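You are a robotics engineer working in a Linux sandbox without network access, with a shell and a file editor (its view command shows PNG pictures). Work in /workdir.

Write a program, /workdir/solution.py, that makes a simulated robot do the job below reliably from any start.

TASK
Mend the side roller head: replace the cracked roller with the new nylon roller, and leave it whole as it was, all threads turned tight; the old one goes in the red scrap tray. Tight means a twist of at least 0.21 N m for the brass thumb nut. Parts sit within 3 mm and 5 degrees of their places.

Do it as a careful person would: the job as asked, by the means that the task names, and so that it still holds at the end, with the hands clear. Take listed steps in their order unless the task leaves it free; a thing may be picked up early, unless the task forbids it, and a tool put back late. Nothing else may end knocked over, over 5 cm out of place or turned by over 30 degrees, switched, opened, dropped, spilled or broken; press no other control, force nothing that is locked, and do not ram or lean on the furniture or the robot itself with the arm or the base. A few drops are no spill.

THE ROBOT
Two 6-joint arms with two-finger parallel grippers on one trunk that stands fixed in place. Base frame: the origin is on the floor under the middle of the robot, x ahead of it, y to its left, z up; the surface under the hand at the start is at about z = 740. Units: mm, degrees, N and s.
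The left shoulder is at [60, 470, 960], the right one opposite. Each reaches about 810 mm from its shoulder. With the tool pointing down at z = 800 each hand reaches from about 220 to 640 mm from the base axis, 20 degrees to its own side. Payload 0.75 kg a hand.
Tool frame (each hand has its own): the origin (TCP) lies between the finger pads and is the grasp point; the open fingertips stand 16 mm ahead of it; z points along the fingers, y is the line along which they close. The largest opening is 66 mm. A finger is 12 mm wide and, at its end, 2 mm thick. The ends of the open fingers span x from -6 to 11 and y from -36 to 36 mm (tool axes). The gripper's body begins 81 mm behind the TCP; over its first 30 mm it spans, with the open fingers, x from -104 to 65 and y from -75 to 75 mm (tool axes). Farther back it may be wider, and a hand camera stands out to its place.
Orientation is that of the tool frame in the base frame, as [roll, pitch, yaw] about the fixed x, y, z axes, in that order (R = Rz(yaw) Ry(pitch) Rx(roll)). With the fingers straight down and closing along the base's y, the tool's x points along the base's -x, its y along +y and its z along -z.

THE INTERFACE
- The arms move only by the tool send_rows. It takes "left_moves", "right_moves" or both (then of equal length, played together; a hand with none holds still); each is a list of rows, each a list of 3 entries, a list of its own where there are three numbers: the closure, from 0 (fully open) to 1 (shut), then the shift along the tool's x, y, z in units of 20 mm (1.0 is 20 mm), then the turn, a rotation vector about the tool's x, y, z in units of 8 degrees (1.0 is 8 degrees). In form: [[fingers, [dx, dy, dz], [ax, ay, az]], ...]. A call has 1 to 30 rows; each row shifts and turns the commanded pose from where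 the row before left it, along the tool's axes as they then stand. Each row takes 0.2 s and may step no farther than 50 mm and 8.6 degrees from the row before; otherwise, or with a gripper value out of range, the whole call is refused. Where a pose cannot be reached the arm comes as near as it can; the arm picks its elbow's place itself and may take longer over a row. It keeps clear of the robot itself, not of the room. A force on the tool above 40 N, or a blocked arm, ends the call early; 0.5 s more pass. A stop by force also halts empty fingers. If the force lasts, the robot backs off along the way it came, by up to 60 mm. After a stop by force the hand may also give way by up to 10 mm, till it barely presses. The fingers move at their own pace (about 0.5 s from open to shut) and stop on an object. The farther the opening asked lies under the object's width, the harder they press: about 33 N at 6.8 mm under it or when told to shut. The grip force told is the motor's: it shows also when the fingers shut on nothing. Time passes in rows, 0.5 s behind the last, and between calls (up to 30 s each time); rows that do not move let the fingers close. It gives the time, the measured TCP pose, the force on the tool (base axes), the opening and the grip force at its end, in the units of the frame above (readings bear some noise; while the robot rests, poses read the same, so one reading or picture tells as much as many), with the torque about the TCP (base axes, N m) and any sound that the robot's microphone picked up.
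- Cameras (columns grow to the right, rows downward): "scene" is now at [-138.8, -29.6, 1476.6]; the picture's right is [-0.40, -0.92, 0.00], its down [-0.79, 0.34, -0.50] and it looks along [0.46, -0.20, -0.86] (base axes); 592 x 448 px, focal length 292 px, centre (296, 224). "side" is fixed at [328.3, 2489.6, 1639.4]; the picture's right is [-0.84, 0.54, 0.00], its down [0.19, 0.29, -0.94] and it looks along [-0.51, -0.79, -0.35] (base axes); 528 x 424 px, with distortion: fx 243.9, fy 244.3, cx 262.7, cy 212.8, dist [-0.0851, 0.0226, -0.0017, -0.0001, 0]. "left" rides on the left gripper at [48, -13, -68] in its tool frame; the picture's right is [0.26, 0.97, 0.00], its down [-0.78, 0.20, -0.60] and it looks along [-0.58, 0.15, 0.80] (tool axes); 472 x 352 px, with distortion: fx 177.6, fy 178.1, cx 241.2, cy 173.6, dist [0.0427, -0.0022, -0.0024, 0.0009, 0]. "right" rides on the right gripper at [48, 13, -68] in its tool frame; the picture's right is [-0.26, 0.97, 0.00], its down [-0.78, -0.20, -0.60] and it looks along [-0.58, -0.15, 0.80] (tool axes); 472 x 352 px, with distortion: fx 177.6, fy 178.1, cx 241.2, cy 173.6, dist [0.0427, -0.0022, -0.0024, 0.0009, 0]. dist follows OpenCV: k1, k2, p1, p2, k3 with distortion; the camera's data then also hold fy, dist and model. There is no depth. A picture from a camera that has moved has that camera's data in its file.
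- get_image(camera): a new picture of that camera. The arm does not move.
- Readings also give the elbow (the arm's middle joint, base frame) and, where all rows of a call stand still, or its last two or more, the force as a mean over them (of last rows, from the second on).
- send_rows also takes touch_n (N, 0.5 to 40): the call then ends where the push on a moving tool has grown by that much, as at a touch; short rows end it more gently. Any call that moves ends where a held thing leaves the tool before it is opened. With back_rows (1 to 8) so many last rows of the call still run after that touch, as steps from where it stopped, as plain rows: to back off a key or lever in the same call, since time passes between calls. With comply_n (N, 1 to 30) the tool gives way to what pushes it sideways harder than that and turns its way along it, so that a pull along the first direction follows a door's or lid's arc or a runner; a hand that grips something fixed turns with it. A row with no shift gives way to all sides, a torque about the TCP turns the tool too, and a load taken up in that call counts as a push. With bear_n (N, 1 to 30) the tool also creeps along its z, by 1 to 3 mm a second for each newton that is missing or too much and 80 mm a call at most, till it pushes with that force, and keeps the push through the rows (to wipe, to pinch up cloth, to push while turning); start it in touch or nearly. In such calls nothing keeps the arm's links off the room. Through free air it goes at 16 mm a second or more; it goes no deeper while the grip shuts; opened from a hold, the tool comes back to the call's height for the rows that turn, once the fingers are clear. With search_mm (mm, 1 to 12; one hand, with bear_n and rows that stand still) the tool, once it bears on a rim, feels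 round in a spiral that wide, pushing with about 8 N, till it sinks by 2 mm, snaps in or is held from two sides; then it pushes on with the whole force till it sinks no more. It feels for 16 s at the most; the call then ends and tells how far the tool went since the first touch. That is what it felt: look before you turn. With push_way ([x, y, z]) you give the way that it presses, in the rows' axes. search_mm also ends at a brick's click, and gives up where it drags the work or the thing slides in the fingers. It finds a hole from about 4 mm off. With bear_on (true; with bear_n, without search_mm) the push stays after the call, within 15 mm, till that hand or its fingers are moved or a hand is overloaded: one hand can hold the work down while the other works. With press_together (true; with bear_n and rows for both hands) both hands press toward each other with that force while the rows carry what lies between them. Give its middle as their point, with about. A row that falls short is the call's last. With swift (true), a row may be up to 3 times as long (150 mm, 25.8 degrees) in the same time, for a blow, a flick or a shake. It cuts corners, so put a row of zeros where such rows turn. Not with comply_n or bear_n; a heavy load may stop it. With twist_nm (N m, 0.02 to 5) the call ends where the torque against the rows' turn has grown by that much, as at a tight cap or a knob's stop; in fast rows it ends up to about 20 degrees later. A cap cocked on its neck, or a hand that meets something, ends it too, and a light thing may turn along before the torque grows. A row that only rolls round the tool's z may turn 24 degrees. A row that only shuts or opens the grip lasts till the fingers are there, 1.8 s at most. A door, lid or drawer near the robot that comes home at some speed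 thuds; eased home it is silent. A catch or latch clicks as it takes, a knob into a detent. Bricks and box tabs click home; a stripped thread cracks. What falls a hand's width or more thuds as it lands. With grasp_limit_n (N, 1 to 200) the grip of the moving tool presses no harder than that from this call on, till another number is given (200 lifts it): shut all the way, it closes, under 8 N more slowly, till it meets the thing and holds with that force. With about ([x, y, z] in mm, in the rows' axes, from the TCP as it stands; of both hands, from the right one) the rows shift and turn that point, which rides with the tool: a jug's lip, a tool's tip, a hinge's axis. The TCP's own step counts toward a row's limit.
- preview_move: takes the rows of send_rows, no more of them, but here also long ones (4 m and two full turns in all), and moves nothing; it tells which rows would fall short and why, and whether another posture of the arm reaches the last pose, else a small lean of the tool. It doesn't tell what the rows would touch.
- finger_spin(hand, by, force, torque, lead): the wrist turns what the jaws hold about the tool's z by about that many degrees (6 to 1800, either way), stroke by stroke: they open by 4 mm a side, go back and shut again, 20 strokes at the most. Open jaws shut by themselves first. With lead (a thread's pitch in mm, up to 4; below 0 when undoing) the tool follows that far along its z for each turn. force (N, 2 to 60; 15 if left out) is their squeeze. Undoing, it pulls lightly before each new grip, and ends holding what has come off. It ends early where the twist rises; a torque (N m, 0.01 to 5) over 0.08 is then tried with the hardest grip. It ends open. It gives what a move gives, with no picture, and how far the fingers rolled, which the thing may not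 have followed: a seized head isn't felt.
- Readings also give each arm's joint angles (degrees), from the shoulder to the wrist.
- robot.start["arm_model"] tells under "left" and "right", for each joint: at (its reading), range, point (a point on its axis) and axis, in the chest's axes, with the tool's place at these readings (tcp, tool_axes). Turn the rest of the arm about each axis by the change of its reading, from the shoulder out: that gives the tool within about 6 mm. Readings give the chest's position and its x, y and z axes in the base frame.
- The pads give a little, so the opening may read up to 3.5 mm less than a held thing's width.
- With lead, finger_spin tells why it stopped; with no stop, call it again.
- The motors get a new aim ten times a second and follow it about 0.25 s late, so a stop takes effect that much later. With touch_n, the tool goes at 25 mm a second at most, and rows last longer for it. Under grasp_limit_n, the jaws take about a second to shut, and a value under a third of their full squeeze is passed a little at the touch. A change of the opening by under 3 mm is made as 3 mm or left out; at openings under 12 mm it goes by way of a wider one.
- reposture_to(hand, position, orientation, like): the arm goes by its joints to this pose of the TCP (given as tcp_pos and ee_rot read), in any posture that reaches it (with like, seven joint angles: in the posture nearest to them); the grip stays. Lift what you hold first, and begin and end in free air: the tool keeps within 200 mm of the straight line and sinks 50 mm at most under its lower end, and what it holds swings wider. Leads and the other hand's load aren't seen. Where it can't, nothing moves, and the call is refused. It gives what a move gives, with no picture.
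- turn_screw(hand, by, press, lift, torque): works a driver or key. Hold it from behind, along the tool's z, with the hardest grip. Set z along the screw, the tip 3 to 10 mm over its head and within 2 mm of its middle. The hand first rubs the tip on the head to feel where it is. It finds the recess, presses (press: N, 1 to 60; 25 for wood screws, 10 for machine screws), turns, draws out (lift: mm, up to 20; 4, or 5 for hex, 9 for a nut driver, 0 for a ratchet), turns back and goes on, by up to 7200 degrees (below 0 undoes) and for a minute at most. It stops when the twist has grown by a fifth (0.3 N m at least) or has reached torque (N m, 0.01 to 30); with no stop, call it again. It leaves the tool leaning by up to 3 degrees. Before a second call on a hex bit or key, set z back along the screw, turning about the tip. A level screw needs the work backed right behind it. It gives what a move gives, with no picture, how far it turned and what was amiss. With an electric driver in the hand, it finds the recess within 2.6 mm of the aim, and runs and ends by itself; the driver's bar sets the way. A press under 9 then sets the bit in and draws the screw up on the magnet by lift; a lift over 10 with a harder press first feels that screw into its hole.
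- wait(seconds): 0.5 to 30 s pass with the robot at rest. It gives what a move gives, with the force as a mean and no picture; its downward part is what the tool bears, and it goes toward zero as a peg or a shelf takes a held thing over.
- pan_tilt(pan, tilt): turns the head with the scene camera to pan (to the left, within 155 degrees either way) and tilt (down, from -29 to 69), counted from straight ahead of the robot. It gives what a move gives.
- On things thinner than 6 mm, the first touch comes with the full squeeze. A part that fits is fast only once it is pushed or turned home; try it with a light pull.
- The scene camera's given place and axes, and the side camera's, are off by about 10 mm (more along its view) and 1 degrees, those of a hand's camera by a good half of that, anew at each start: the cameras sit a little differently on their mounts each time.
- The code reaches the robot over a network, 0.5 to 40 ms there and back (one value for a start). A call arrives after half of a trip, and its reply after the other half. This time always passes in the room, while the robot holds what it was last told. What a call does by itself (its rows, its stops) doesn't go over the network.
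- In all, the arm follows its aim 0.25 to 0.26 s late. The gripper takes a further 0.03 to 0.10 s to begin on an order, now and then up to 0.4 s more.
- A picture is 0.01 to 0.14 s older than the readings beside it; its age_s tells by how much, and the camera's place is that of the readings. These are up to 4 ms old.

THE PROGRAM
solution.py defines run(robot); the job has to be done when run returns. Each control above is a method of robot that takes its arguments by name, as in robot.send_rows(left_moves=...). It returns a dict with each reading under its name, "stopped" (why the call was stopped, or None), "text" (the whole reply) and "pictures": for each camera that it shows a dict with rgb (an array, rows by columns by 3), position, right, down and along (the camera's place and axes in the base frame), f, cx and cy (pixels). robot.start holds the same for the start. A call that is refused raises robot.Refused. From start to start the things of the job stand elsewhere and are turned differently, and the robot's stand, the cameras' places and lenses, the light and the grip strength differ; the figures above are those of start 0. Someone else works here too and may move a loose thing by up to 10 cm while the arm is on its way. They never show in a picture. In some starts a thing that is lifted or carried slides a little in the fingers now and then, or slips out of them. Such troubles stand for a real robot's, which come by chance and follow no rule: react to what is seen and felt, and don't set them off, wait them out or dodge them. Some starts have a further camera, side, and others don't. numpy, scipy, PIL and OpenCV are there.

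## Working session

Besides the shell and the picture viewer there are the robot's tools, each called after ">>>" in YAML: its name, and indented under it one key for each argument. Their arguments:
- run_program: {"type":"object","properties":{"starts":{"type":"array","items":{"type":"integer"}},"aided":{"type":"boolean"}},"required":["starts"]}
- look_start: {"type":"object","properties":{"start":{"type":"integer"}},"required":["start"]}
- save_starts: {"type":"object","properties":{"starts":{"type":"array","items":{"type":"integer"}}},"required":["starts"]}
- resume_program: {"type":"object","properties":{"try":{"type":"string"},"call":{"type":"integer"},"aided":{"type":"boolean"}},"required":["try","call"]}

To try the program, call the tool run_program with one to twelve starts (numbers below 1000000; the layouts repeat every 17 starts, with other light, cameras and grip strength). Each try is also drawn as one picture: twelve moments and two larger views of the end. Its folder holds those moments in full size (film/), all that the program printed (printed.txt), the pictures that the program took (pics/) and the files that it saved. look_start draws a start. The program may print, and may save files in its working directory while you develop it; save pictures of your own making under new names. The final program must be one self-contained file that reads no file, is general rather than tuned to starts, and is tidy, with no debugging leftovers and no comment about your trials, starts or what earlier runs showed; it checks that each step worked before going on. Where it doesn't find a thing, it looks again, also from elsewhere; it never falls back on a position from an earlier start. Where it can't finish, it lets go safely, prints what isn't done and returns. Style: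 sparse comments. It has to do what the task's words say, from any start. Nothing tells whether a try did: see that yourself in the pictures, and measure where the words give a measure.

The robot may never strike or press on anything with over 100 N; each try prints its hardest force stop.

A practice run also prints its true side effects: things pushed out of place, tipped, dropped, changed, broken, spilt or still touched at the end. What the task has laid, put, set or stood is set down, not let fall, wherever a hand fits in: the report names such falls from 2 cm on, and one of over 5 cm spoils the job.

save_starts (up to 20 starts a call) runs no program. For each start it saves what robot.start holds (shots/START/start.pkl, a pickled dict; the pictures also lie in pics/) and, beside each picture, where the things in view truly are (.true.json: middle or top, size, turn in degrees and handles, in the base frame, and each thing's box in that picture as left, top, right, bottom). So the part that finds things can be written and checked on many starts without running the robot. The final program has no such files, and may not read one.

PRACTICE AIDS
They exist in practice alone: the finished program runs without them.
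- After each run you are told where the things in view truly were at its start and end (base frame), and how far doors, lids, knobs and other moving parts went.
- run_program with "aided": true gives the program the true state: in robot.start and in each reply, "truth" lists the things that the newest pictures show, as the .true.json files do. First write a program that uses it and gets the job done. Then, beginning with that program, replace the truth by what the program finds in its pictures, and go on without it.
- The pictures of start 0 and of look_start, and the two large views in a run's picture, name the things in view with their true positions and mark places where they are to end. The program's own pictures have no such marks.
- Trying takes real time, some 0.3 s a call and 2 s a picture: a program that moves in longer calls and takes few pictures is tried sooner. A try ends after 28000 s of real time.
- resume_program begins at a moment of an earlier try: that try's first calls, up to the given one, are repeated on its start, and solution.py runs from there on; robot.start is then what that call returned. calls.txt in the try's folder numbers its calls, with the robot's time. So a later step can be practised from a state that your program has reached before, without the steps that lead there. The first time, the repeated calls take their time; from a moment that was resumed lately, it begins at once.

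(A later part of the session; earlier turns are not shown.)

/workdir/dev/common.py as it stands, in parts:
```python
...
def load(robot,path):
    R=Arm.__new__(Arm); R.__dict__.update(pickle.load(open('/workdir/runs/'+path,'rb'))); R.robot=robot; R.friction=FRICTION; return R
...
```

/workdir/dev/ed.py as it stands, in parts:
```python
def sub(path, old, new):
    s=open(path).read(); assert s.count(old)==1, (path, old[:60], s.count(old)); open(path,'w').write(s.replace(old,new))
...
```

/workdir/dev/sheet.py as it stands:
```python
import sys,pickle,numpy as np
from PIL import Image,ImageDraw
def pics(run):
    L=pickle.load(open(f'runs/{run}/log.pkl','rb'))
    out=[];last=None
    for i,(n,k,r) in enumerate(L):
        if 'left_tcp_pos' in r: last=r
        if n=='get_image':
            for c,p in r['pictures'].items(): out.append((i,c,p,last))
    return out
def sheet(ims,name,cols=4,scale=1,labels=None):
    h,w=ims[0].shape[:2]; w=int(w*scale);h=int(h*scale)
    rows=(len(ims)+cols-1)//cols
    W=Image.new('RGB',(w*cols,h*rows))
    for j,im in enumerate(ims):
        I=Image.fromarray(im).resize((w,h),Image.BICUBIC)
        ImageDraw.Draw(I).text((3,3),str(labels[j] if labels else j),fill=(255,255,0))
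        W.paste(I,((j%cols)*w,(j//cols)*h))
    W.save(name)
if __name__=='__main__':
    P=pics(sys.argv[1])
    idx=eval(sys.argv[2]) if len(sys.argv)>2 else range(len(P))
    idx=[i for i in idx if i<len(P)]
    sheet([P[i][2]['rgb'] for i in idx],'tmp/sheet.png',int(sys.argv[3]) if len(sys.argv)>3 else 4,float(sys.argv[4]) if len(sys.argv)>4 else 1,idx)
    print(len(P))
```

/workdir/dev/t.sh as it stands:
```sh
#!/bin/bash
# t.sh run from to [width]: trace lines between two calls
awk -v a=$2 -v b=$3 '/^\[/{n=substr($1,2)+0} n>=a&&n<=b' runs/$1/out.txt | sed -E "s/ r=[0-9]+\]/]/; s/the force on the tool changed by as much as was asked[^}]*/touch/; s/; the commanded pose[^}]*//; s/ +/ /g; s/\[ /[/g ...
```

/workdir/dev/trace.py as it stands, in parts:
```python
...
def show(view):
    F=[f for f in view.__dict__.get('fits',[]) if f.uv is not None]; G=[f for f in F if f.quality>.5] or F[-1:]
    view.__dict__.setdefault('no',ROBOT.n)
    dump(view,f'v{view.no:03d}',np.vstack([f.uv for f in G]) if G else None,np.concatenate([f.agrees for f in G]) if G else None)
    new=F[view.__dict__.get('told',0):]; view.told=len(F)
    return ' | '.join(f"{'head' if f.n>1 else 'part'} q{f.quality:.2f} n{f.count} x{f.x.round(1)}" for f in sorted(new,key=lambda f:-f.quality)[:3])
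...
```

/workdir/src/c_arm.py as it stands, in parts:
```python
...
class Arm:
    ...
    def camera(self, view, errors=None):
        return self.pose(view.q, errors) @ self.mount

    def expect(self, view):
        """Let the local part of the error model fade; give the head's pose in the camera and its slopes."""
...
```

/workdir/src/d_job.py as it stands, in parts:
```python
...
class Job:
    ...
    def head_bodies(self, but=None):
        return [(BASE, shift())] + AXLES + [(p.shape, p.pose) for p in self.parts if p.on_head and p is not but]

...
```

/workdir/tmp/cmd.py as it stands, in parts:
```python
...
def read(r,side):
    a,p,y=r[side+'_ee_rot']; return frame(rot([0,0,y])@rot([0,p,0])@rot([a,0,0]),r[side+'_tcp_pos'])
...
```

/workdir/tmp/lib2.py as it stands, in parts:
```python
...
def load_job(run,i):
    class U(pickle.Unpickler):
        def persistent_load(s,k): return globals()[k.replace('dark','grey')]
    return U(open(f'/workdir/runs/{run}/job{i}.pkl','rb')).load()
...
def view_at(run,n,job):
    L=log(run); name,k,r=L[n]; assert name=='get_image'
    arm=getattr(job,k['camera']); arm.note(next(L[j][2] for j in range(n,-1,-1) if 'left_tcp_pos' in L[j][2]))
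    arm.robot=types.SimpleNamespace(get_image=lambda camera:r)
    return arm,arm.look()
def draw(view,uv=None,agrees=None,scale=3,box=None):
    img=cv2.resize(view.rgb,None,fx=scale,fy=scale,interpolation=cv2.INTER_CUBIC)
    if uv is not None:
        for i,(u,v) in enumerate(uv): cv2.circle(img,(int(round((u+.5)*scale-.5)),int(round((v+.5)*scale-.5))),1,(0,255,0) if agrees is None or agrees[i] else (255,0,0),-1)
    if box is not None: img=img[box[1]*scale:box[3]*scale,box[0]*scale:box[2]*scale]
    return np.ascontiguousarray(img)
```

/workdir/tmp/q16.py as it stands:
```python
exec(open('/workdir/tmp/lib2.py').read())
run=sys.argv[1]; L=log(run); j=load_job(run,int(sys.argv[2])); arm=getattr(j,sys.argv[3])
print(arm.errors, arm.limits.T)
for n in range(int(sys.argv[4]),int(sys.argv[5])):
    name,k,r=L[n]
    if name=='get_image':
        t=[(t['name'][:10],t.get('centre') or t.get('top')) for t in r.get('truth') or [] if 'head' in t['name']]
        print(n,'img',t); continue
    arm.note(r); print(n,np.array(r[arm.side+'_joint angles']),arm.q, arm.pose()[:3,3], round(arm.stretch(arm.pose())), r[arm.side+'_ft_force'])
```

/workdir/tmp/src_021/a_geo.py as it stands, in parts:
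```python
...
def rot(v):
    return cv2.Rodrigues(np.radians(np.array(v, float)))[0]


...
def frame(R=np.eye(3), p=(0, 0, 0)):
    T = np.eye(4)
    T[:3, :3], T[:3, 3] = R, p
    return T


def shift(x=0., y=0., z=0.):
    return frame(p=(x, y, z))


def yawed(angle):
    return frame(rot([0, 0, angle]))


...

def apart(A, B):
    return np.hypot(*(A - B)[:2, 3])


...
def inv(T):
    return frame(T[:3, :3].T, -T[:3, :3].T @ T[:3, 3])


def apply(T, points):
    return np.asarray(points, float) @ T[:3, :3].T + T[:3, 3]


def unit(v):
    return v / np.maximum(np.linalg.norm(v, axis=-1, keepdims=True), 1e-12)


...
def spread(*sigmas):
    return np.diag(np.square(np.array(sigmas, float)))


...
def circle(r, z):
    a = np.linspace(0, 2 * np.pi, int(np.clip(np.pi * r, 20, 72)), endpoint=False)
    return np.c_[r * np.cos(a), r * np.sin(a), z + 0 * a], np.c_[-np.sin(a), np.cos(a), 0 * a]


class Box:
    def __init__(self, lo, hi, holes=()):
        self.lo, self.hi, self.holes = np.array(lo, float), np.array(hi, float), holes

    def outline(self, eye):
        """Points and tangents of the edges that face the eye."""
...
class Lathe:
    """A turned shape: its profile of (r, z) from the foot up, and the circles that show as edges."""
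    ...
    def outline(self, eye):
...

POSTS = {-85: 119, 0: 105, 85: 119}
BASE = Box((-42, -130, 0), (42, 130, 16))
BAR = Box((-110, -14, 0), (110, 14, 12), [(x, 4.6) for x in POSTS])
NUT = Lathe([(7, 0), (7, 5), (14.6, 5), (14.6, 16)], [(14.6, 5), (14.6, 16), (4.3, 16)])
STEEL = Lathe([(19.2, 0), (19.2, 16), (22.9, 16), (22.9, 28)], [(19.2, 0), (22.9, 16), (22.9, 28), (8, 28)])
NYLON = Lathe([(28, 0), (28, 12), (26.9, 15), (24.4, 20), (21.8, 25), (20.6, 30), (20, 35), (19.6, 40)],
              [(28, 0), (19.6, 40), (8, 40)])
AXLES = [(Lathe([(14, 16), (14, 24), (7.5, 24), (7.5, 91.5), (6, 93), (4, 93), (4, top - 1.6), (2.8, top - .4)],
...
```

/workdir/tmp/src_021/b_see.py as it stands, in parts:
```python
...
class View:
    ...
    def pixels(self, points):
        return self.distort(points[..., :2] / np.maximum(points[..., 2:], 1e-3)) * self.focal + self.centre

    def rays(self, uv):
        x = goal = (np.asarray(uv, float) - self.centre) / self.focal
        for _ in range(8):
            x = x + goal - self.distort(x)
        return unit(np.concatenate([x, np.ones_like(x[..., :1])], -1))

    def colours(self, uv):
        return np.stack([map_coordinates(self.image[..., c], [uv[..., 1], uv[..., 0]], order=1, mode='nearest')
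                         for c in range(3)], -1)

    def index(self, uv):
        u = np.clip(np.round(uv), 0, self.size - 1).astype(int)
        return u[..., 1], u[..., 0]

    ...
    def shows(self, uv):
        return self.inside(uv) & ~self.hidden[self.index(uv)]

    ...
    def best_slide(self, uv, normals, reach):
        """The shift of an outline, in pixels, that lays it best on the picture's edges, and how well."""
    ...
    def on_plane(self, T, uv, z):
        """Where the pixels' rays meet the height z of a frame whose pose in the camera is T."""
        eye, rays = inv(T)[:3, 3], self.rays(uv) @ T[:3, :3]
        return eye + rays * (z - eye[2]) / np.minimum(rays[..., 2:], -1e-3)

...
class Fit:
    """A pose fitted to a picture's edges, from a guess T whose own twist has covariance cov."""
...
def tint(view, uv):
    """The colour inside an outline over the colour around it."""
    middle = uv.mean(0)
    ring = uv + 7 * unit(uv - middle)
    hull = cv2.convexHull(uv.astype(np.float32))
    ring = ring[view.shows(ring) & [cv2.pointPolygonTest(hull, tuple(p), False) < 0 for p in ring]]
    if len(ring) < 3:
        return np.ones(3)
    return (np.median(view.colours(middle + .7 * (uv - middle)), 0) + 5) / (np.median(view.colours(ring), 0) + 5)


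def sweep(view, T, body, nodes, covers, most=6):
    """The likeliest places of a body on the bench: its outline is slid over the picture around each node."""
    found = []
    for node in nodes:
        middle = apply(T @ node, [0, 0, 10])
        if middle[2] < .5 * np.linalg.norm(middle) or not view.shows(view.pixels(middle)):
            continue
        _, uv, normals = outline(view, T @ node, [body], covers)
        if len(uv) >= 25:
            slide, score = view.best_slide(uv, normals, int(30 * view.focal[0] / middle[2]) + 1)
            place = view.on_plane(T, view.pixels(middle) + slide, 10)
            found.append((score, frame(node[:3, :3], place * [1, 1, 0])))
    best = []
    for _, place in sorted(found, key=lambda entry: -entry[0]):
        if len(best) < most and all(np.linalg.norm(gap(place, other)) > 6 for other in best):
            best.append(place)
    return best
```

View /workdir/tmp/sheet.png

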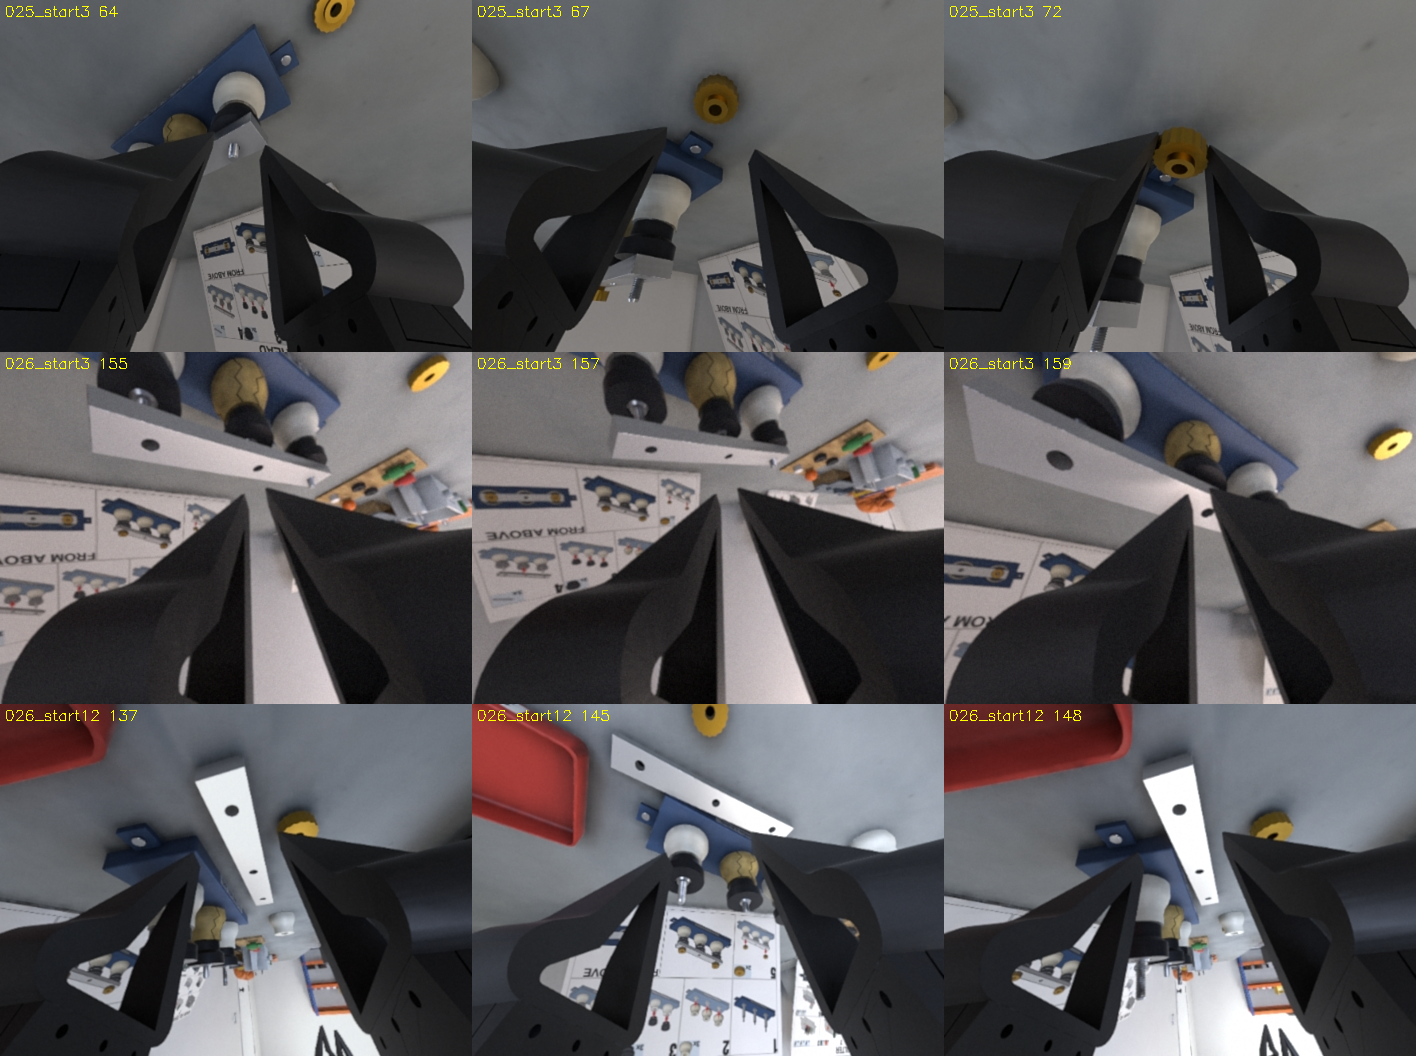

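```bash
cd /workdir; dev/t.sh 026_start10 66 92 190; python tmp/q16.py 026_start10 2 left 74 88;  dev/t.sh 026_start12 92 108 190; python tmp/q16.py 026_start12 3 right 95 106
```

```text
[66 t=101] swing_open L left thumb nut 160 -> None tcp[-1. 86. 128.4] w41.7 F[-1.7, 2.2, -0.8] tw0.04
[67 t=105] stroke L left thumb nut 160 -160 -> False tcp[-0.7 85.9 128.9] w29.1 F[-0.5, 0.6, 1.8] tw-0.04
[69 t=110] swing_open L left thumb nut 160 -> None tcp[-0.1 84.9 133.4] w42.1 F[-4.7, 5.9, -1.5] tw-0.01
[70 t=113] stroke L left thumb nut 160 -160 -> False tcp[-0.2 84.9 132.9] w28.4 F[2.4, -3.6, 6.4] tw-0.03
[71 t=117] swing_open L left thumb nut 160 -> None tcp[-1. 85.7 128.7] w42.3 F[1.6, -0.4, 0.5] tw-0.02
[72 t=121] stroke L left thumb nut 160 -160 -> False tcp[-0. 85.4 131.1] w28.3 F[3.1, -2.8, 6.5] tw-0.05
[74 t=126] swing_open L left thumb nut 160 -> None tcp[0.1 84. 133.] w42.3 F[2.2, -1.8, 1.4] tw0.02
[75 t=128] stroke L left thumb nut 160 0 -> False tcp[-1.8 87.2 132.] w29.0 F[-2.4, 2.9, 3.6] tw0.03
[76 t=129] NOTE {'stopped in row 2 (left hand)': "touch} 
[78 t=133] swing_open L left thumb nut 160 -> None tcp[-1.5 87. 132.5] w42.0 F[2.1, -1.8, 0.4] tw0.01
[79 t=136] NOTE {'stopped in row 9 (left hand)': 'the held thing left the tool} 
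[83 t=140] stroke L left thumb nut 160 -160 -> True tcp[-31.8 61.3 133.1] w39.8 F[-11.7, -8.2, -1.3] tw0.11
[84 t=142] swing_open L left thumb nut 160 RAISED Failed the fingers have caught on something beside the left thumb nut
[84 t=142] stroke L left thumb nut 160 0 RAISED Failed the fingers have caught on something beside the left thumb nut
[84 t=142] unscrew L left thumb nut RAISED Failed the fingers have caught on something beside the left thumb nut
[84 t=142] FAILED TRY: the fingers have caught on something beside the left thumb nut
[87 t=146] regain -> None
[87 t=146] reach_for L left thumb nut [-0.6 85.7 134.] RAISED Failed the left arm does not reach [10. 111. 169.]
[87 t=146] unscrew L left thumb nut RAISED Failed the left arm does not reach [10. 111. 169.]
[87 t=146] FAILED TRY: the left arm does not reach [10. 111. 169.]
[90 t=149] regain -> None
[90 t=149] reach_for L left thumb nut [-0.6 85.7 134.] RAISED Failed the left arm does not reach [11. 112. 169.]
[90 t=149] unscrew L left thumb nut RAISED Failed the left arm does not reach [11. 112. 169.]
[90 t=149] FAILED TRY: the left arm does not reach [11. 112. 169.]
[ 0.27  0.19  0.52 -0.77 -0.71  3.05  0.04 -0.07  0.37 -0.06 -0.08  0.01] [[-175. -104.    2. -175. -105. -175.]
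 [ 175.   70.  178.  175.  126.  175.]]
74 [  49.4   56.6    0.    33.5    0.7   85.1 -162.2] [  49.38   56.6    33.69    0.67   84.93 -162.18] [  0.13  84.97 133.75] 594 [2.2, -1.8, 1.4]
75 [49.4 56.3  0.  34.4  0.6 85.3 -3. ] [49.35 56.22 34.57  0.61 85.28 -3.05] [ -1.78  88.1  132.78] 593 [-2.4, 2.9, 3.6]
76 [49.4 56.2  0.  33.9  0.6 85.9 -2.4] [49.37 56.24 33.91  0.56 85.81 -2.32] [ -1.56  87.64 136.08] 593 [0.3, 0.4, -1.1]
77 [  49.4   56.3    0.    34.4    0.6   85.1 -162.8] [  49.35   56.38   34.19    0.58   85.22 -162.79] [ -0.98  87.28 133.28] 593 [1.1, -0.1, -0.7]
78 [  49.4   56.3    0.    34.4    0.6   85.4 -162.8] [  49.36   56.37   34.19    0.54   85.45 -162.77] [ -1.48  87.88 133.28] 593 [2.1, -1.8, 0.4]
79 [51.7 55.8  0.  33.6  1.2 84.8  1.9] [51.67 55.84 33.59  1.2  84.87  1.9 ] [-18.67  67.04 142.13] 594 [-0.9, 1.3, -0.8]
80 [52.5 55.8  0.  33.3  1.5 85.1  2. ] [52.52 55.84 33.28  1.5  85.16  1.93] [-26.53  60.87 143.65] 594 [-4.5, 4.1, 1.0]
81 [54.4 55.6  0.  34.8 -3.2 83.9  2. ] [54.36 55.56 34.92 -3.19 83.77  2.05] [-29.15  59.38 138.45] 592 [-2.2, -9.2, 7.3]
82 [56.1 55.6  0.  35.7 -8.4 83.7  2. ] [56.1  55.46 35.88 -8.35 83.53  2.01] [-30.56  60.51 136.19] 591 [-4.9, -13.0, 7.4]
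83 [ 57.9  55.8   0.   36.4 -13.7  83.9   2.6] [ 57.86  55.73  36.49 -13.76  83.77   2.57] [-31.68  62.21 133.84] 590 [-11.7, -8.2, -1.3]
84 [  51.2   55.6    0.    37.3  -17.1   82.3 -142.9] [  51.2    55.82   37.    -17.16   82.43 -142.93] [ 31.57 111.96 134.27] 590 [0.5, 0.8, -0.3]
85 [  51.2   55.6    0.    37.3  -17.1   82.3 -142.9] [  51.2    55.82   37.    -17.16   82.43 -142.93] [ 31.57 111.96 134.27] 590 [-0.4, 0.5, 0.3]
86 [  51.2   55.6    0.    37.3  -17.1   82.3 -142.9] [  51.2    55.82   37.    -17.16   82.43 -142.93] [ 31.57 111.96 134.27] 590 [-1.9, 2.5, 0.4]
87 [  51.3   52.4    0.    40.1  -17.1   83.7 -142.9] [  51.31   52.48   40.03  -17.09   83.71 -142.99] [ 23.98 119.37 151.84] 586 [5.3, -7.3, -0.1]
[92 t=176] swing_open R right thumb nut 160 -> None tcp[0.1 -86.4 131.1] w42.0 F[-1.3, -0.8, 0.1] tw0.01
[93 t=180] stroke R right thumb nut 160 -160 -> False tcp[-0.5 -84.8 131.8] w28.8 F[0.0, 0.9, 7.0] tw0.01
[94 t=184] swing_open R right thumb nut 160 -> None tcp[0.1 -85.7 131.6] w41.8 F[-0.4, -0.6, -0.8] tw0.04
[95 t=186] stroke R right thumb nut 160 0 -> False tcp[0.7 -84.8 131.6] w28.2 F[0.8, 0.7, -0.1] tw-0.02
[96 t=188] NOTE {'stopped in row 4 (right hand)': "touch} 
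[98 t=191] swing_open R right thumb nut 160 -> None tcp[0.1 -85. 133.3] w42.2 F[0.3, 0.6, 0.0] tw-0.00
[99 t=194] NOTE {'stopped in row 7 (right hand)': 'the held thing left the tool} 
[103 t=198] stroke R right thumb nut 160 -160 -> True tcp[-1.9 -82.9 131.7] w41.5 F[0.0, -0.9, 1.1] tw0.02
[104 t=199] swing_open R right thumb nut 160 -> None tcp[-1.6 -83. 130.1] w41.5 F[2.2, 0.8, 0.3] tw-0.01
[105 t=202] stroke R right thumb nut 160 0 -> False tcp[-0.6 -84. 130.5] w28.2 F[1.1, 0.2, 4.5] tw-0.03
[108 t=204] observe R -> view head q0.80 n648 x[0.6 -0. 0.3 0. -0.1 -0.1] | part q0.69 n65 x[-0.9 -0.5 1.3 1.6 0.2 0.]
[108 t=204] draw_off R right thumb nut -> None tcp[-0.1 -82.2 154.1] w28.2 load[1.1 -82.1 136.9] tilt[-0.7 -1.4] F[2.7, 3.4, -0.9] tw-0.02
[108 t=204] unscrew R right thumb nut -> None tcp[-0.1 -82.2 154.1] w28.2 load[1.1 -82.1 136.9] tilt[-0.7 -1.4] F[2.7, 3.4, -0.9] tw-0.02
[ 0.07  0.08  0.14 -1.59  0.62 -3.8  -0.16  0.01  0.15  0.02 -0.04  0.  ] [[-175. -104.    2. -175. -105. -175.]
 [ 175.   70.  178.  175.  126.  175.]]
95 [38.5 34.   0.  76.3  1.8 68.8  3.3] [38.48 34.01 76.19  1.86 68.83  3.16] [  0.2  -85.23 131.59] 511 [0.8, 0.7, -0.1]
96 [38.5 33.8  0.  75.5  1.9 69.9  3.1] [38.46 33.74 75.48  1.85 69.9   3.17] [  0.64 -85.13 137.39] 513 [2.3, 1.7, 0.8]
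97 [ 38.5  33.8   0.   76.1   2.   69.3 163. ] [ 38.45  33.76  76.1    1.94  69.27 163.01] [ -0.49 -85.65 134.18] 511 [0.3, 0.6, 0.0]
98 [ 38.5  33.8   0.   76.3   2.   69.  163.2] [ 38.46  33.81  76.2    1.97  69.02 163.2 ] [ -0.4  -85.35 133.28] 510 [0.3, 0.6, 0.0]
99 [40.8 33.6  0.  77.   3.  69.2 52.9] [40.83 33.65 76.98  3.07 69.26 52.83] [-19.51 -70.08 130.91] 508 [-1.9, -1.9, 1.8]
100 [40.8 33.6  0.  77.   3.  69.2 52.9] [40.83 33.65 76.98  3.07 69.26 52.83] [-19.51 -70.08 130.91] 508 [-0.5, -0.9, -0.5]
101 [40.8 33.6  0.  77.  -0.7 68.5 54. ] [40.86 33.71 76.87 -0.73 68.55 53.97] [ -9.24 -77.24 131.  ] 509 [0.2, -0.8, -0.1]
102 [40.8 33.6  0.  77.  -2.8 68.3 54.6] [40.85 33.68 76.95 -2.84 68.32 54.64] [ -4.24 -82.06 131.28] 508 [1.0, 0.2, 0.9]
103 [40.8 33.6  0.  77.  -3.6 68.2 54.9] [40.86 33.68 76.89 -3.55 68.27 54.82] [ -2.41 -83.34 131.74] 508 [0.0, -0.9, 1.1]
104 [ 40.8  33.7   0.   77.3  -3.7  67.7 167.9] [ 40.89  33.7   77.18  -3.76  67.76 168.03] [ -2.12 -83.43 130.14] 508 [2.2, 0.8, 0.3]
105 [40.8 33.6  0.  77.3 -3.8 67.6  8.6] [40.76 33.59 77.32 -3.81 67.6   8.68] [ -1.13 -84.41 130.44] 507 [1.1, 0.2, 4.5]
```

```bash
cd /workdir; cat > tmp/plat.py <<'E'
exec(open('/workdir/tmp/lib2.py').read())
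run='026_start5'; j=load_job(run,8); ims=[]
for n in (224,230,234):
    arm,v=view_at(run,n,j); T=inv(arm.camera(v))@inv(arm.head)
    im=draw(v,scale=2)
    for z,c in ((740,(0,255,0)),(760,(255,255,0)),(780,(255,0,0))):
        P=np.array([(172,y,z) for y in np.arange(-500,100,10.)]); p=apply(T,P); uv=v.pixels(p[p[:,2]>.5*np.linalg.norm(p,axis=1)])
        for u in uv: cv2.circle(im,tuple((u*2).astype(int)),1,c,-1)
    ims.append(cv2.convertScaleAbs(im[:420,400:],alpha=1.5)[...,::-1])
cv2.imwrite('tmp/sheet.png',np.hstack(ims))
E
python tmp/plat.py
```

```text
(no output)
```

View /workdir/tmp/sheet.png

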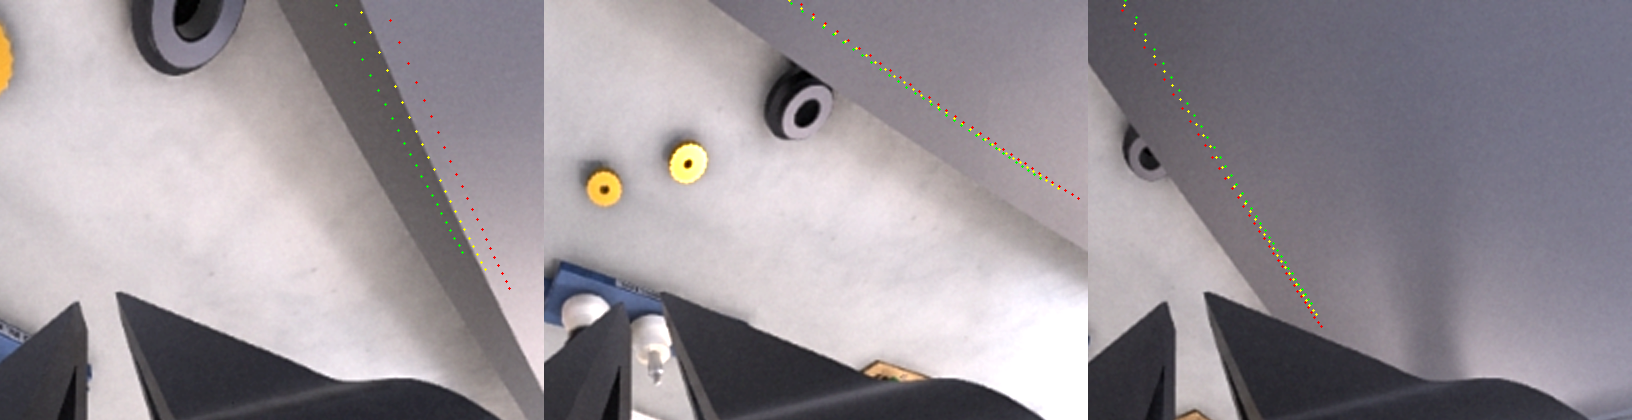

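```bash
cd /workdir; cat > tmp/plat2.py <<'E'
exec(open('/workdir/tmp/lib2.py').read())
run='026_start5'; j=load_job(run,8)
pts={224:[((360,0),(515,330)),((280,0),(520,370))],230:[((710-544,0),(1085-544,248))],234:[((1092-1088,72),(1300-1088,338))]}
for n,ls in pts.items():
    arm,v=view_at(run,n,j); C=arm.head@arm.camera(v)
    for l in ls:
        uv=(np.array(l)+[400,0])/2; r=v.rays(uv)@C[:3,:3].T
        print(n,C[:3,3].round(),[[(C[:3,3]+a*(z-C[2,3])/a[2])[:2].round().tolist() for a in r] for z in (740,770,800,830)])
E
python tmp/plat2.py; python - <<'E'
import pickle,numpy as np
for s in range(17):
    d=pickle.load(open(f'/workdir/shots/{s}/start.pkl','rb')); m=d['arm_model']['left']; print(s,d['chest position'],m['point'][0],m['point'][1])
E
```

```text
224 [ 228. -230.  956.] [[[165.0, -114.0], [167.0, 232.0]], [[174.0, -130.0], [176.0, 168.0]], [[183.0, -146.0], [184.0, 104.0]], [[191.0, -162.0], [192.0, 40.0]]]
224 [ 228. -230.  956.] [[[186.0, -142.0], [177.0, 318.0]], [[192.0, -154.0], [184.0, 242.0]], [[198.0, -166.0], [191.0, 166.0]], [[204.0, -178.0], [198.0, 90.0]]]
230 [ 188. -354. 1071.] [[[192.0, -272.0], [197.0, 235.0]], [[192.0, -279.0], [197.0, 182.0]], [[191.0, -286.0], [196.0, 129.0]], [[191.0, -294.0], [195.0, 75.0]]]
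234 [ 136. -266. 1071.] [[[217.0, -239.0], [208.0, 142.0]], [[209.0, -241.0], [201.0, 105.0]], [[202.0, -243.0], [195.0, 68.0]], [[195.0, -246.0], [188.0, 32.0]]]
0 [-0.0, -0.0, 960.0] [60.0, 470.0, -48.0] [60.0, 470.0, 0.0]
1 [0.1, -0.0, 960.0] [60.0, 470.0, -48.1] [60.0, 470.0, 0.0]
2 [-0.1, -0.1, 959.9] [60.0, 470.0, -48.1] [60.0, 470.0, 0.0]
3 [0.2, -0.1, 959.9] [60.0, 470.0, -48.1] [60.0, 470.0, 0.0]
4 [-0.0, 0.1, 960.0] [60.0, 470.0, -48.0] [60.0, 470.0, 0.0]
5 [0.1, -0.0, 959.9] [60.0, 470.0, -48.0] [60.0, 470.0, 0.0]
6 [-0.2, -0.2, 960.0] [60.0, 470.0, -48.1] [60.0, 470.0, 0.0]
7 [0.1, 0.0, 960.2] [60.0, 470.0, -48.0] [60.0, 470.0, 0.0]
8 [0.1, -0.2, 959.9] [60.0, 470.0, -48.0] [60.0, 470.0, 0.0]
9 [-0.0, -0.1, 959.9] [60.0, 470.0, -48.1] [60.0, 470.0, 0.0]
10 [-0.0, 0.0, 960.1] [60.0, 470.0, -48.0] [60.0, 470.0, 0.0]
11 [-0.1, 0.1, 960.2] [60.0, 470.0, -48.1] [60.0, 470.0, 0.0]
12 [-0.1, -0.1, 959.9] [60.0, 470.0, -48.0] [60.0, 470.0, 0.0]
13 [0.1, 0.1, 960.0] [60.0, 470.0, -48.1] [60.0, 470.0, 0.0]
14 [-0.0, 0.0, 960.0] [60.0, 470.0, -48.1] [60.0, 470.0, 0.0]
15 [0.1, 0.0, 960.3] [60.0, 470.0, -48.0] [60.0, 470.0, 0.0]
16 [0.1, -0.2, 960.0] [60.0, 470.0, -48.1] [60.0, 470.0, 0.0]
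```

```bash
cd /workdir; cat > tmp/plat3.py <<'E'
exec(open('/workdir/tmp/lib2.py').read())
ims=[]
for s in (0,2,5,7,10,13):
    d=pickle.load(open(f'/workdir/shots/{s}/start.pkl','rb')); v=View(d['pictures']['scene'],0); im=v.rgb.copy(); T=inv(v.read)
    for x,z,c in ((194,840,(0,255,0)),(172,900,(255,0,0))):
        P=np.array([(x,y,z) for y in np.arange(-700,700,25.)]); p=apply(T,P); uv=v.pixels(p[p[:,2]>.3*np.linalg.norm(p,axis=1)])
        for u in uv: cv2.circle(im,tuple((u).astype(int)),1,c,-1)
    ims.append(im[...,::-1])
cv2.imwrite('tmp/sheet.png',np.vstack([np.hstack(ims[:3]),np.hstack(ims[3:])]))
E
python tmp/plat3.py; grep -h -o "robot itself[^}]*\|too near[^}]*" runs/*/out.txt | sort | uniq -c | head; grep -n "PLATFORM" -r tmp/*.py tmp/src_021/*.py | head
```

```text
tmp/src_021/d_job.py:12:PLATFORM = Box((-300, -700, 0), (200, 700, 100))
tmp/src_021/d_job.py:263:        things = [(HEAD, shift()), (FOOT, shift()), (PLATFORM, inv(arm.head) @ shift(z=BENCH_Z))]
```

View /workdir/tmp/sheet.png

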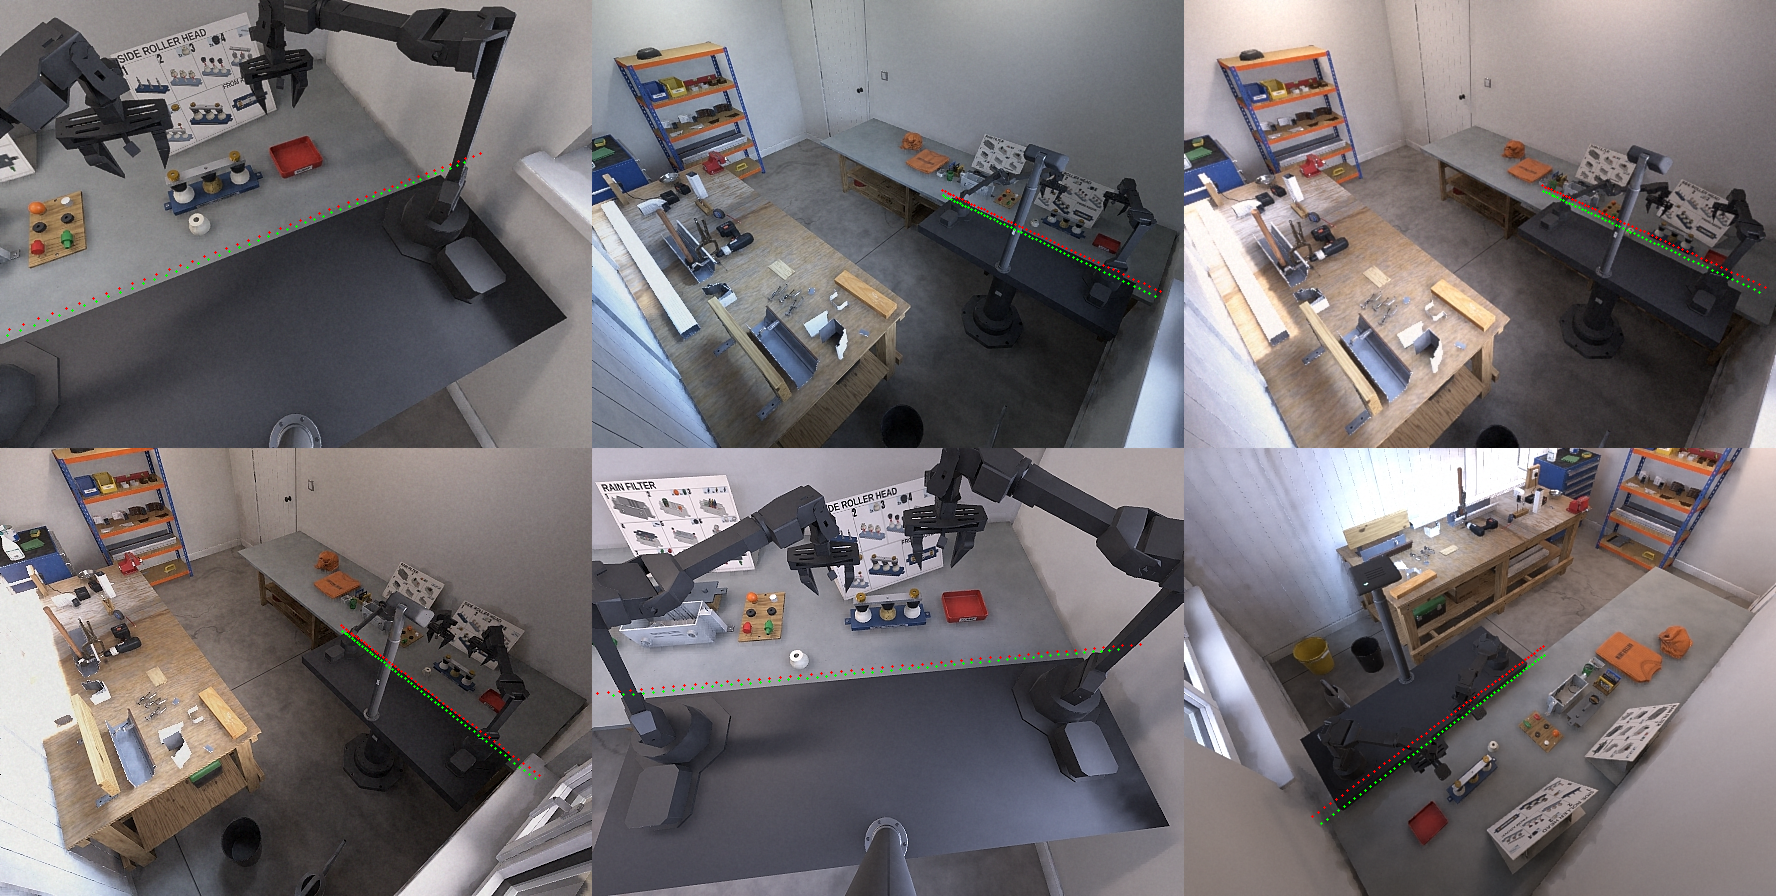

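```bash
cd /workdir; cp -r src tmp/src_026; cat dev/ed.py; python - <<'E'
exec(open('/workdir/dev/ed.py').read())
sub(G,'''def apart(A, B):''','''def wrapped(angle, period=360):
    return (angle + period / 2) % period - period / 2


def apart(A, B):''')
sub(G,'''        self.lo, self.hi, self.holes = np.array(lo, float), np.array(hi, float), holes
''','''        self.lo, self.hi, self.holes = np.array(lo, float), np.array(hi, float), holes
        self.profile = np.array([(hi[0], lo[2]), (hi[0], hi[2])], float)
''')
sub(G,'''POSTS = {-85''','''def lying(shape, angle):
    """The pose of a shape tipped over by the angle: its middle above the origin, its lowest point at z = 0."""
    R = rot([0, angle, 0])
    return frame(R, [-R[0, 2] * shape.hi[2] / 2, 0, (shape.profile @ [abs(R[2, 0]), -R[2, 2]]).max()])


def middle(shape, pose):
    return apply(pose, (shape.lo + shape.hi) / 2)


POSTS = {-85''')
sub(G,"[(14.6, 5), (14.6, 16), (4.3, 16)])","[(4.3, 0), (7, 0), (14.6, 5), (14.6, 16), (4.3, 16)])")
sub(G,"STEEL = Lathe([(19.2, 0), (19.2, 16), (22.9, 16), (22.9, 28)], [(19.2, 0), (22.9, 16), (22.9, 28), (8, 28)])",
"STEEL = Lathe([(19.2, 0), (19.2, 16), (22.9, 16), (22.9, 28)], [(8, 0), (19.2, 0), (22.9, 16), (22.9, 28), (8, 28)])")
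sub(G,"[(28, 0), (19.6, 40), (8, 40)])","[(8, 0), (28, 0), (19.6, 40), (8, 40)])")
s=open(S).read(); i=s.index('def sweep(')
s=s[:i]+'''def sweep(view, T, shape, nodes, covers, most=8):
    """The likeliest poses of a shape: its outline is slid over the picture around each of the nodes."""
    found = []
    for node in nodes:
        point = middle(shape, node)
        seen = apply(T, point)
        if seen[2] < .5 * np.linalg.norm(seen) or not view.shows(view.pixels(seen)):
            continue
        _, uv, normals = outline(view, T @ node, [(shape, shift())], covers)
        if len(uv) >= 25:
            slide, score = view.best_slide(uv, normals, int(30 * view.focal[0] / seen[2]) + 1)
            found.append((score, shift(*view.on_plane(T, view.pixels(seen) + slide, point[2]) - point) @ node))
    best = []
    for _, pose in sorted(found, key=lambda entry: -entry[0]):
        if len(best) < most and all(np.linalg.norm(middle(shape, pose - other)) > 15 for other in best):
            best.append(pose)
    return best
'''
s=s.replace('''    middle = uv.mean(0)
    ring = uv + 7 * unit(uv - middle)''','''    centre = uv.mean(0)
    ring = uv + 7 * unit(uv - centre)''').replace("view.colours(middle + .7 * (uv - middle))","view.colours(centre + .7 * (uv - centre))")
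open(S,'w').write(s)
E
cat > tmp/att.py <<'E'
exec(open('/workdir/tmp/lib2.py').read())
def test(run,cp,n,shape,near,side=90,show=None):
    j=load_job(run,cp); arm,v=view_at(run,n,j); arm.load=None
    T,A=arm.expect(v); f=Fit(v,T,A@(arm.cov+np.diag([1.]*6+[0]*12))@A.T,j.head_bodies(),slide=14)
    T=f.T if f.quality>.55 else T
    out=[]
    for ang in (0,180,side):
        best=None
        for yaw in (range(0,360,30) if ang==side else [0]):
            f=Fit(v,T@shift(*near)@yawed(yaw),spread(5,5,5,1,1,10 if ang==side else .01),[(shape,lying(shape,ang))],slide=14)
            if best is None or f.quality>best.quality: best=f
        out.append(best)
    print(run,n,' | '.join(f'q{f.quality:.2f} n{f.count} {(inv(T)@f.T)[:3,3].round()}' for f in out))
    if show is not None:
        c=out[0].uv.mean(0).astype(int); b=[max(c[0]-35,0),max(c[1]-35,0)]; b+=[b[0]+70,b[1]+70]
        show.append(np.vstack([draw(v,scale=3,box=b)]+[draw(v,f.uv,f.agrees,3,b) for f in out[:2]]))
ims=[]
import re
for run,cp,a,b,name in (('025_start3',2,60,70,'nut'),('026_start7',2,97,115,'nut'),('026_start14',3,149,182,'nut')):
    for l in open(f'runs/{run}/out.txt'):
        m=re.match(r'\[(\d+).* spot . view.*nut \d+ -> True \[(.*?)\]',l)
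        if m and a<=int(m[1])<=b: test(run,cp,int(m[1]),NUT,np.array(m[2].split(),float)*[1,1,0],90,ims)
for n in (226,230): test('026_start5',8,n,STEEL,(-232,4,0),77,ims)
cv2.imwrite('tmp/sheet.png',np.hstack(ims[:9])[...,::-1])
E
python tmp/att.py
```

```text
def sub(path, old, new):
    s=open(path).read(); assert s.count(old)==1, (path, old[:60], s.count(old)); open(path,'w').write(s.replace(old,new))
def between(path, a, b, new):
    s=open(path).read(); i=s.index(a); j=s.index(b,i); open(path,'w').write(s[:i]+new+s[j:])
G='/workdir/src/a_geo.py'; S='/workdir/src/b_see.py'; A='/workdir/src/c_arm.py'; J='/workdir/src/d_job.py'; T='/workdir/dev/trace.py'
025_start3 64 q0.71 n55 [-15. 189.   0.] | q0.77 n73 [-14. 189.   2.] | q0.52 n64 [-12. 191.   2.]
025_start3 67 q0.76 n98 [-14. 191.  -4.] | q0.71 n122 [-14. 191.   1.] | q0.48 n115 [-13. 199.  -3.]
026_start7 105 q0.89 n98 [-103.  308.   -3.] | q0.79 n123 [-103.  308.   -1.] | q0.61 n118 [-108.  305.   -2.]
026_start7 108 q0.72 n96 [-104.  306.   -4.] | q0.75 n121 [-104.  306.    0.] | q0.58 n116 [-106.  312.   -2.]
026_start14 155 q0.92 n60 [-185. -162.   -0.] | q0.83 n84 [-184. -162.    2.] | q0.71 n80 [-181. -173.   -1.]
026_start14 158 q0.77 n96 [-185. -162.   -2.] | q0.75 n121 [-185. -162.    2.] | q0.53 n116 [-187. -156.   -0.]
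026_start14 169 q0.91 n99 [-136.  -81.    3.] | q0.67 n123 [-135.  -80.    7.] | q0.61 n125 [-145.  -75.   -0.]
026_start14 172 q0.83 n96 [-134.  -80.    1.] | q0.52 n121 [-134.  -80.    6.] | q0.42 n107 [-134.  -76.    0.]
026_start5 226 q0.30 n141 [-250.    2.    0.] | q0.34 n200 [-251.    6.   -1.] | q0.39 n194 [-250.    2.   -2.]
026_start5 230 q0.25 n168 [-248.    2.   -2.] | q0.39 n197 [-252.    1.   -4.] | q0.35 n195 [-246.   -7.   -8.]
```

```bash
cd /workdir; diff <(cat tmp/src_026/*.py) <(cat src/*.py) | head -90
```

```text
50a51,54
> def wrapped(angle, period=360):
>     return (angle + period / 2) % period - period / 2
> 
> 
115a120
>         self.profile = np.array([(hi[0], lo[2]), (hi[0], hi[2])], float)
198a204,213
> def lying(shape, angle):
>     """The pose of a shape tipped over by the angle: its middle above the origin, its lowest point at z = 0."""
>     R = rot([0, angle, 0])
>     return frame(R, [-R[0, 2] * shape.hi[2] / 2, 0, (shape.profile @ [abs(R[2, 0]), -R[2, 2]]).max()])
> 
> 
> def middle(shape, pose):
>     return apply(pose, (shape.lo + shape.hi) / 2)
> 
> 
202,203c217,218
< NUT = Lathe([(7, 0), (7, 5), (14.6, 5), (14.6, 16)], [(14.6, 5), (14.6, 16), (4.3, 16)])
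< STEEL = Lathe([(19.2, 0), (19.2, 16), (22.9, 16), (22.9, 28)], [(19.2, 0), (22.9, 16), (22.9, 28), (8, 28)])
---
> NUT = Lathe([(7, 0), (7, 5), (14.6, 5), (14.6, 16)], [(4.3, 0), (7, 0), (14.6, 5), (14.6, 16), (4.3, 16)])
> STEEL = Lathe([(19.2, 0), (19.2, 16), (22.9, 16), (22.9, 28)], [(8, 0), (19.2, 0), (22.9, 16), (22.9, 28), (8, 28)])
205c220
<               [(28, 0), (19.6, 40), (8, 40)])
---
>               [(8, 0), (28, 0), (19.6, 40), (8, 40)])
418,419c433,434
<     middle = uv.mean(0)
<     ring = uv + 7 * unit(uv - middle)
---
>     centre = uv.mean(0)
>     ring = uv + 7 * unit(uv - centre)
424c439
<     return (np.median(view.colours(middle + .7 * (uv - middle)), 0) + 5) / (np.median(view.colours(ring), 0) + 5)
---
>     return (np.median(view.colours(centre + .7 * (uv - centre)), 0) + 5) / (np.median(view.colours(ring), 0) + 5)
427,428c442,443
< def sweep(view, T, body, nodes, covers, most=6):
<     """The likeliest places of a body on the bench: its outline is slid over the picture around each node."""
---
> def sweep(view, T, shape, nodes, covers, most=8):
>     """The likeliest poses of a shape: its outline is slid over the picture around each of the nodes."""
431,432c446,448
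<         middle = apply(T @ node, [0, 0, 10])
<         if middle[2] < .5 * np.linalg.norm(middle) or not view.shows(view.pixels(middle)):
---
>         point = middle(shape, node)
>         seen = apply(T, point)
>         if seen[2] < .5 * np.linalg.norm(seen) or not view.shows(view.pixels(seen)):
434c450
<         _, uv, normals = outline(view, T @ node, [body], covers)
---
>         _, uv, normals = outline(view, T @ node, [(shape, shift())], covers)
436,438c452,453
<             slide, score = view.best_slide(uv, normals, int(30 * view.focal[0] / middle[2]) + 1)
<             place = view.on_plane(T, view.pixels(middle) + slide, 10)
<             found.append((score, frame(node[:3, :3], place * [1, 1, 0])))
---
>             slide, score = view.best_slide(uv, normals, int(30 * view.focal[0] / seen[2]) + 1)
>             found.append((score, shift(*view.on_plane(T, view.pixels(seen) + slide, point[2]) - point) @ node))
440,442c455,457
<     for _, place in sorted(found, key=lambda entry: -entry[0]):
<         if len(best) < most and all(np.linalg.norm(gap(place, other)) > 6 for other in best):
<             best.append(place)
---
>     for _, pose in sorted(found, key=lambda entry: -entry[0]):
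>         if len(best) < most and all(np.linalg.norm(middle(shape, pose - other)) > 15 for other in best):
>             best.append(pose)
```

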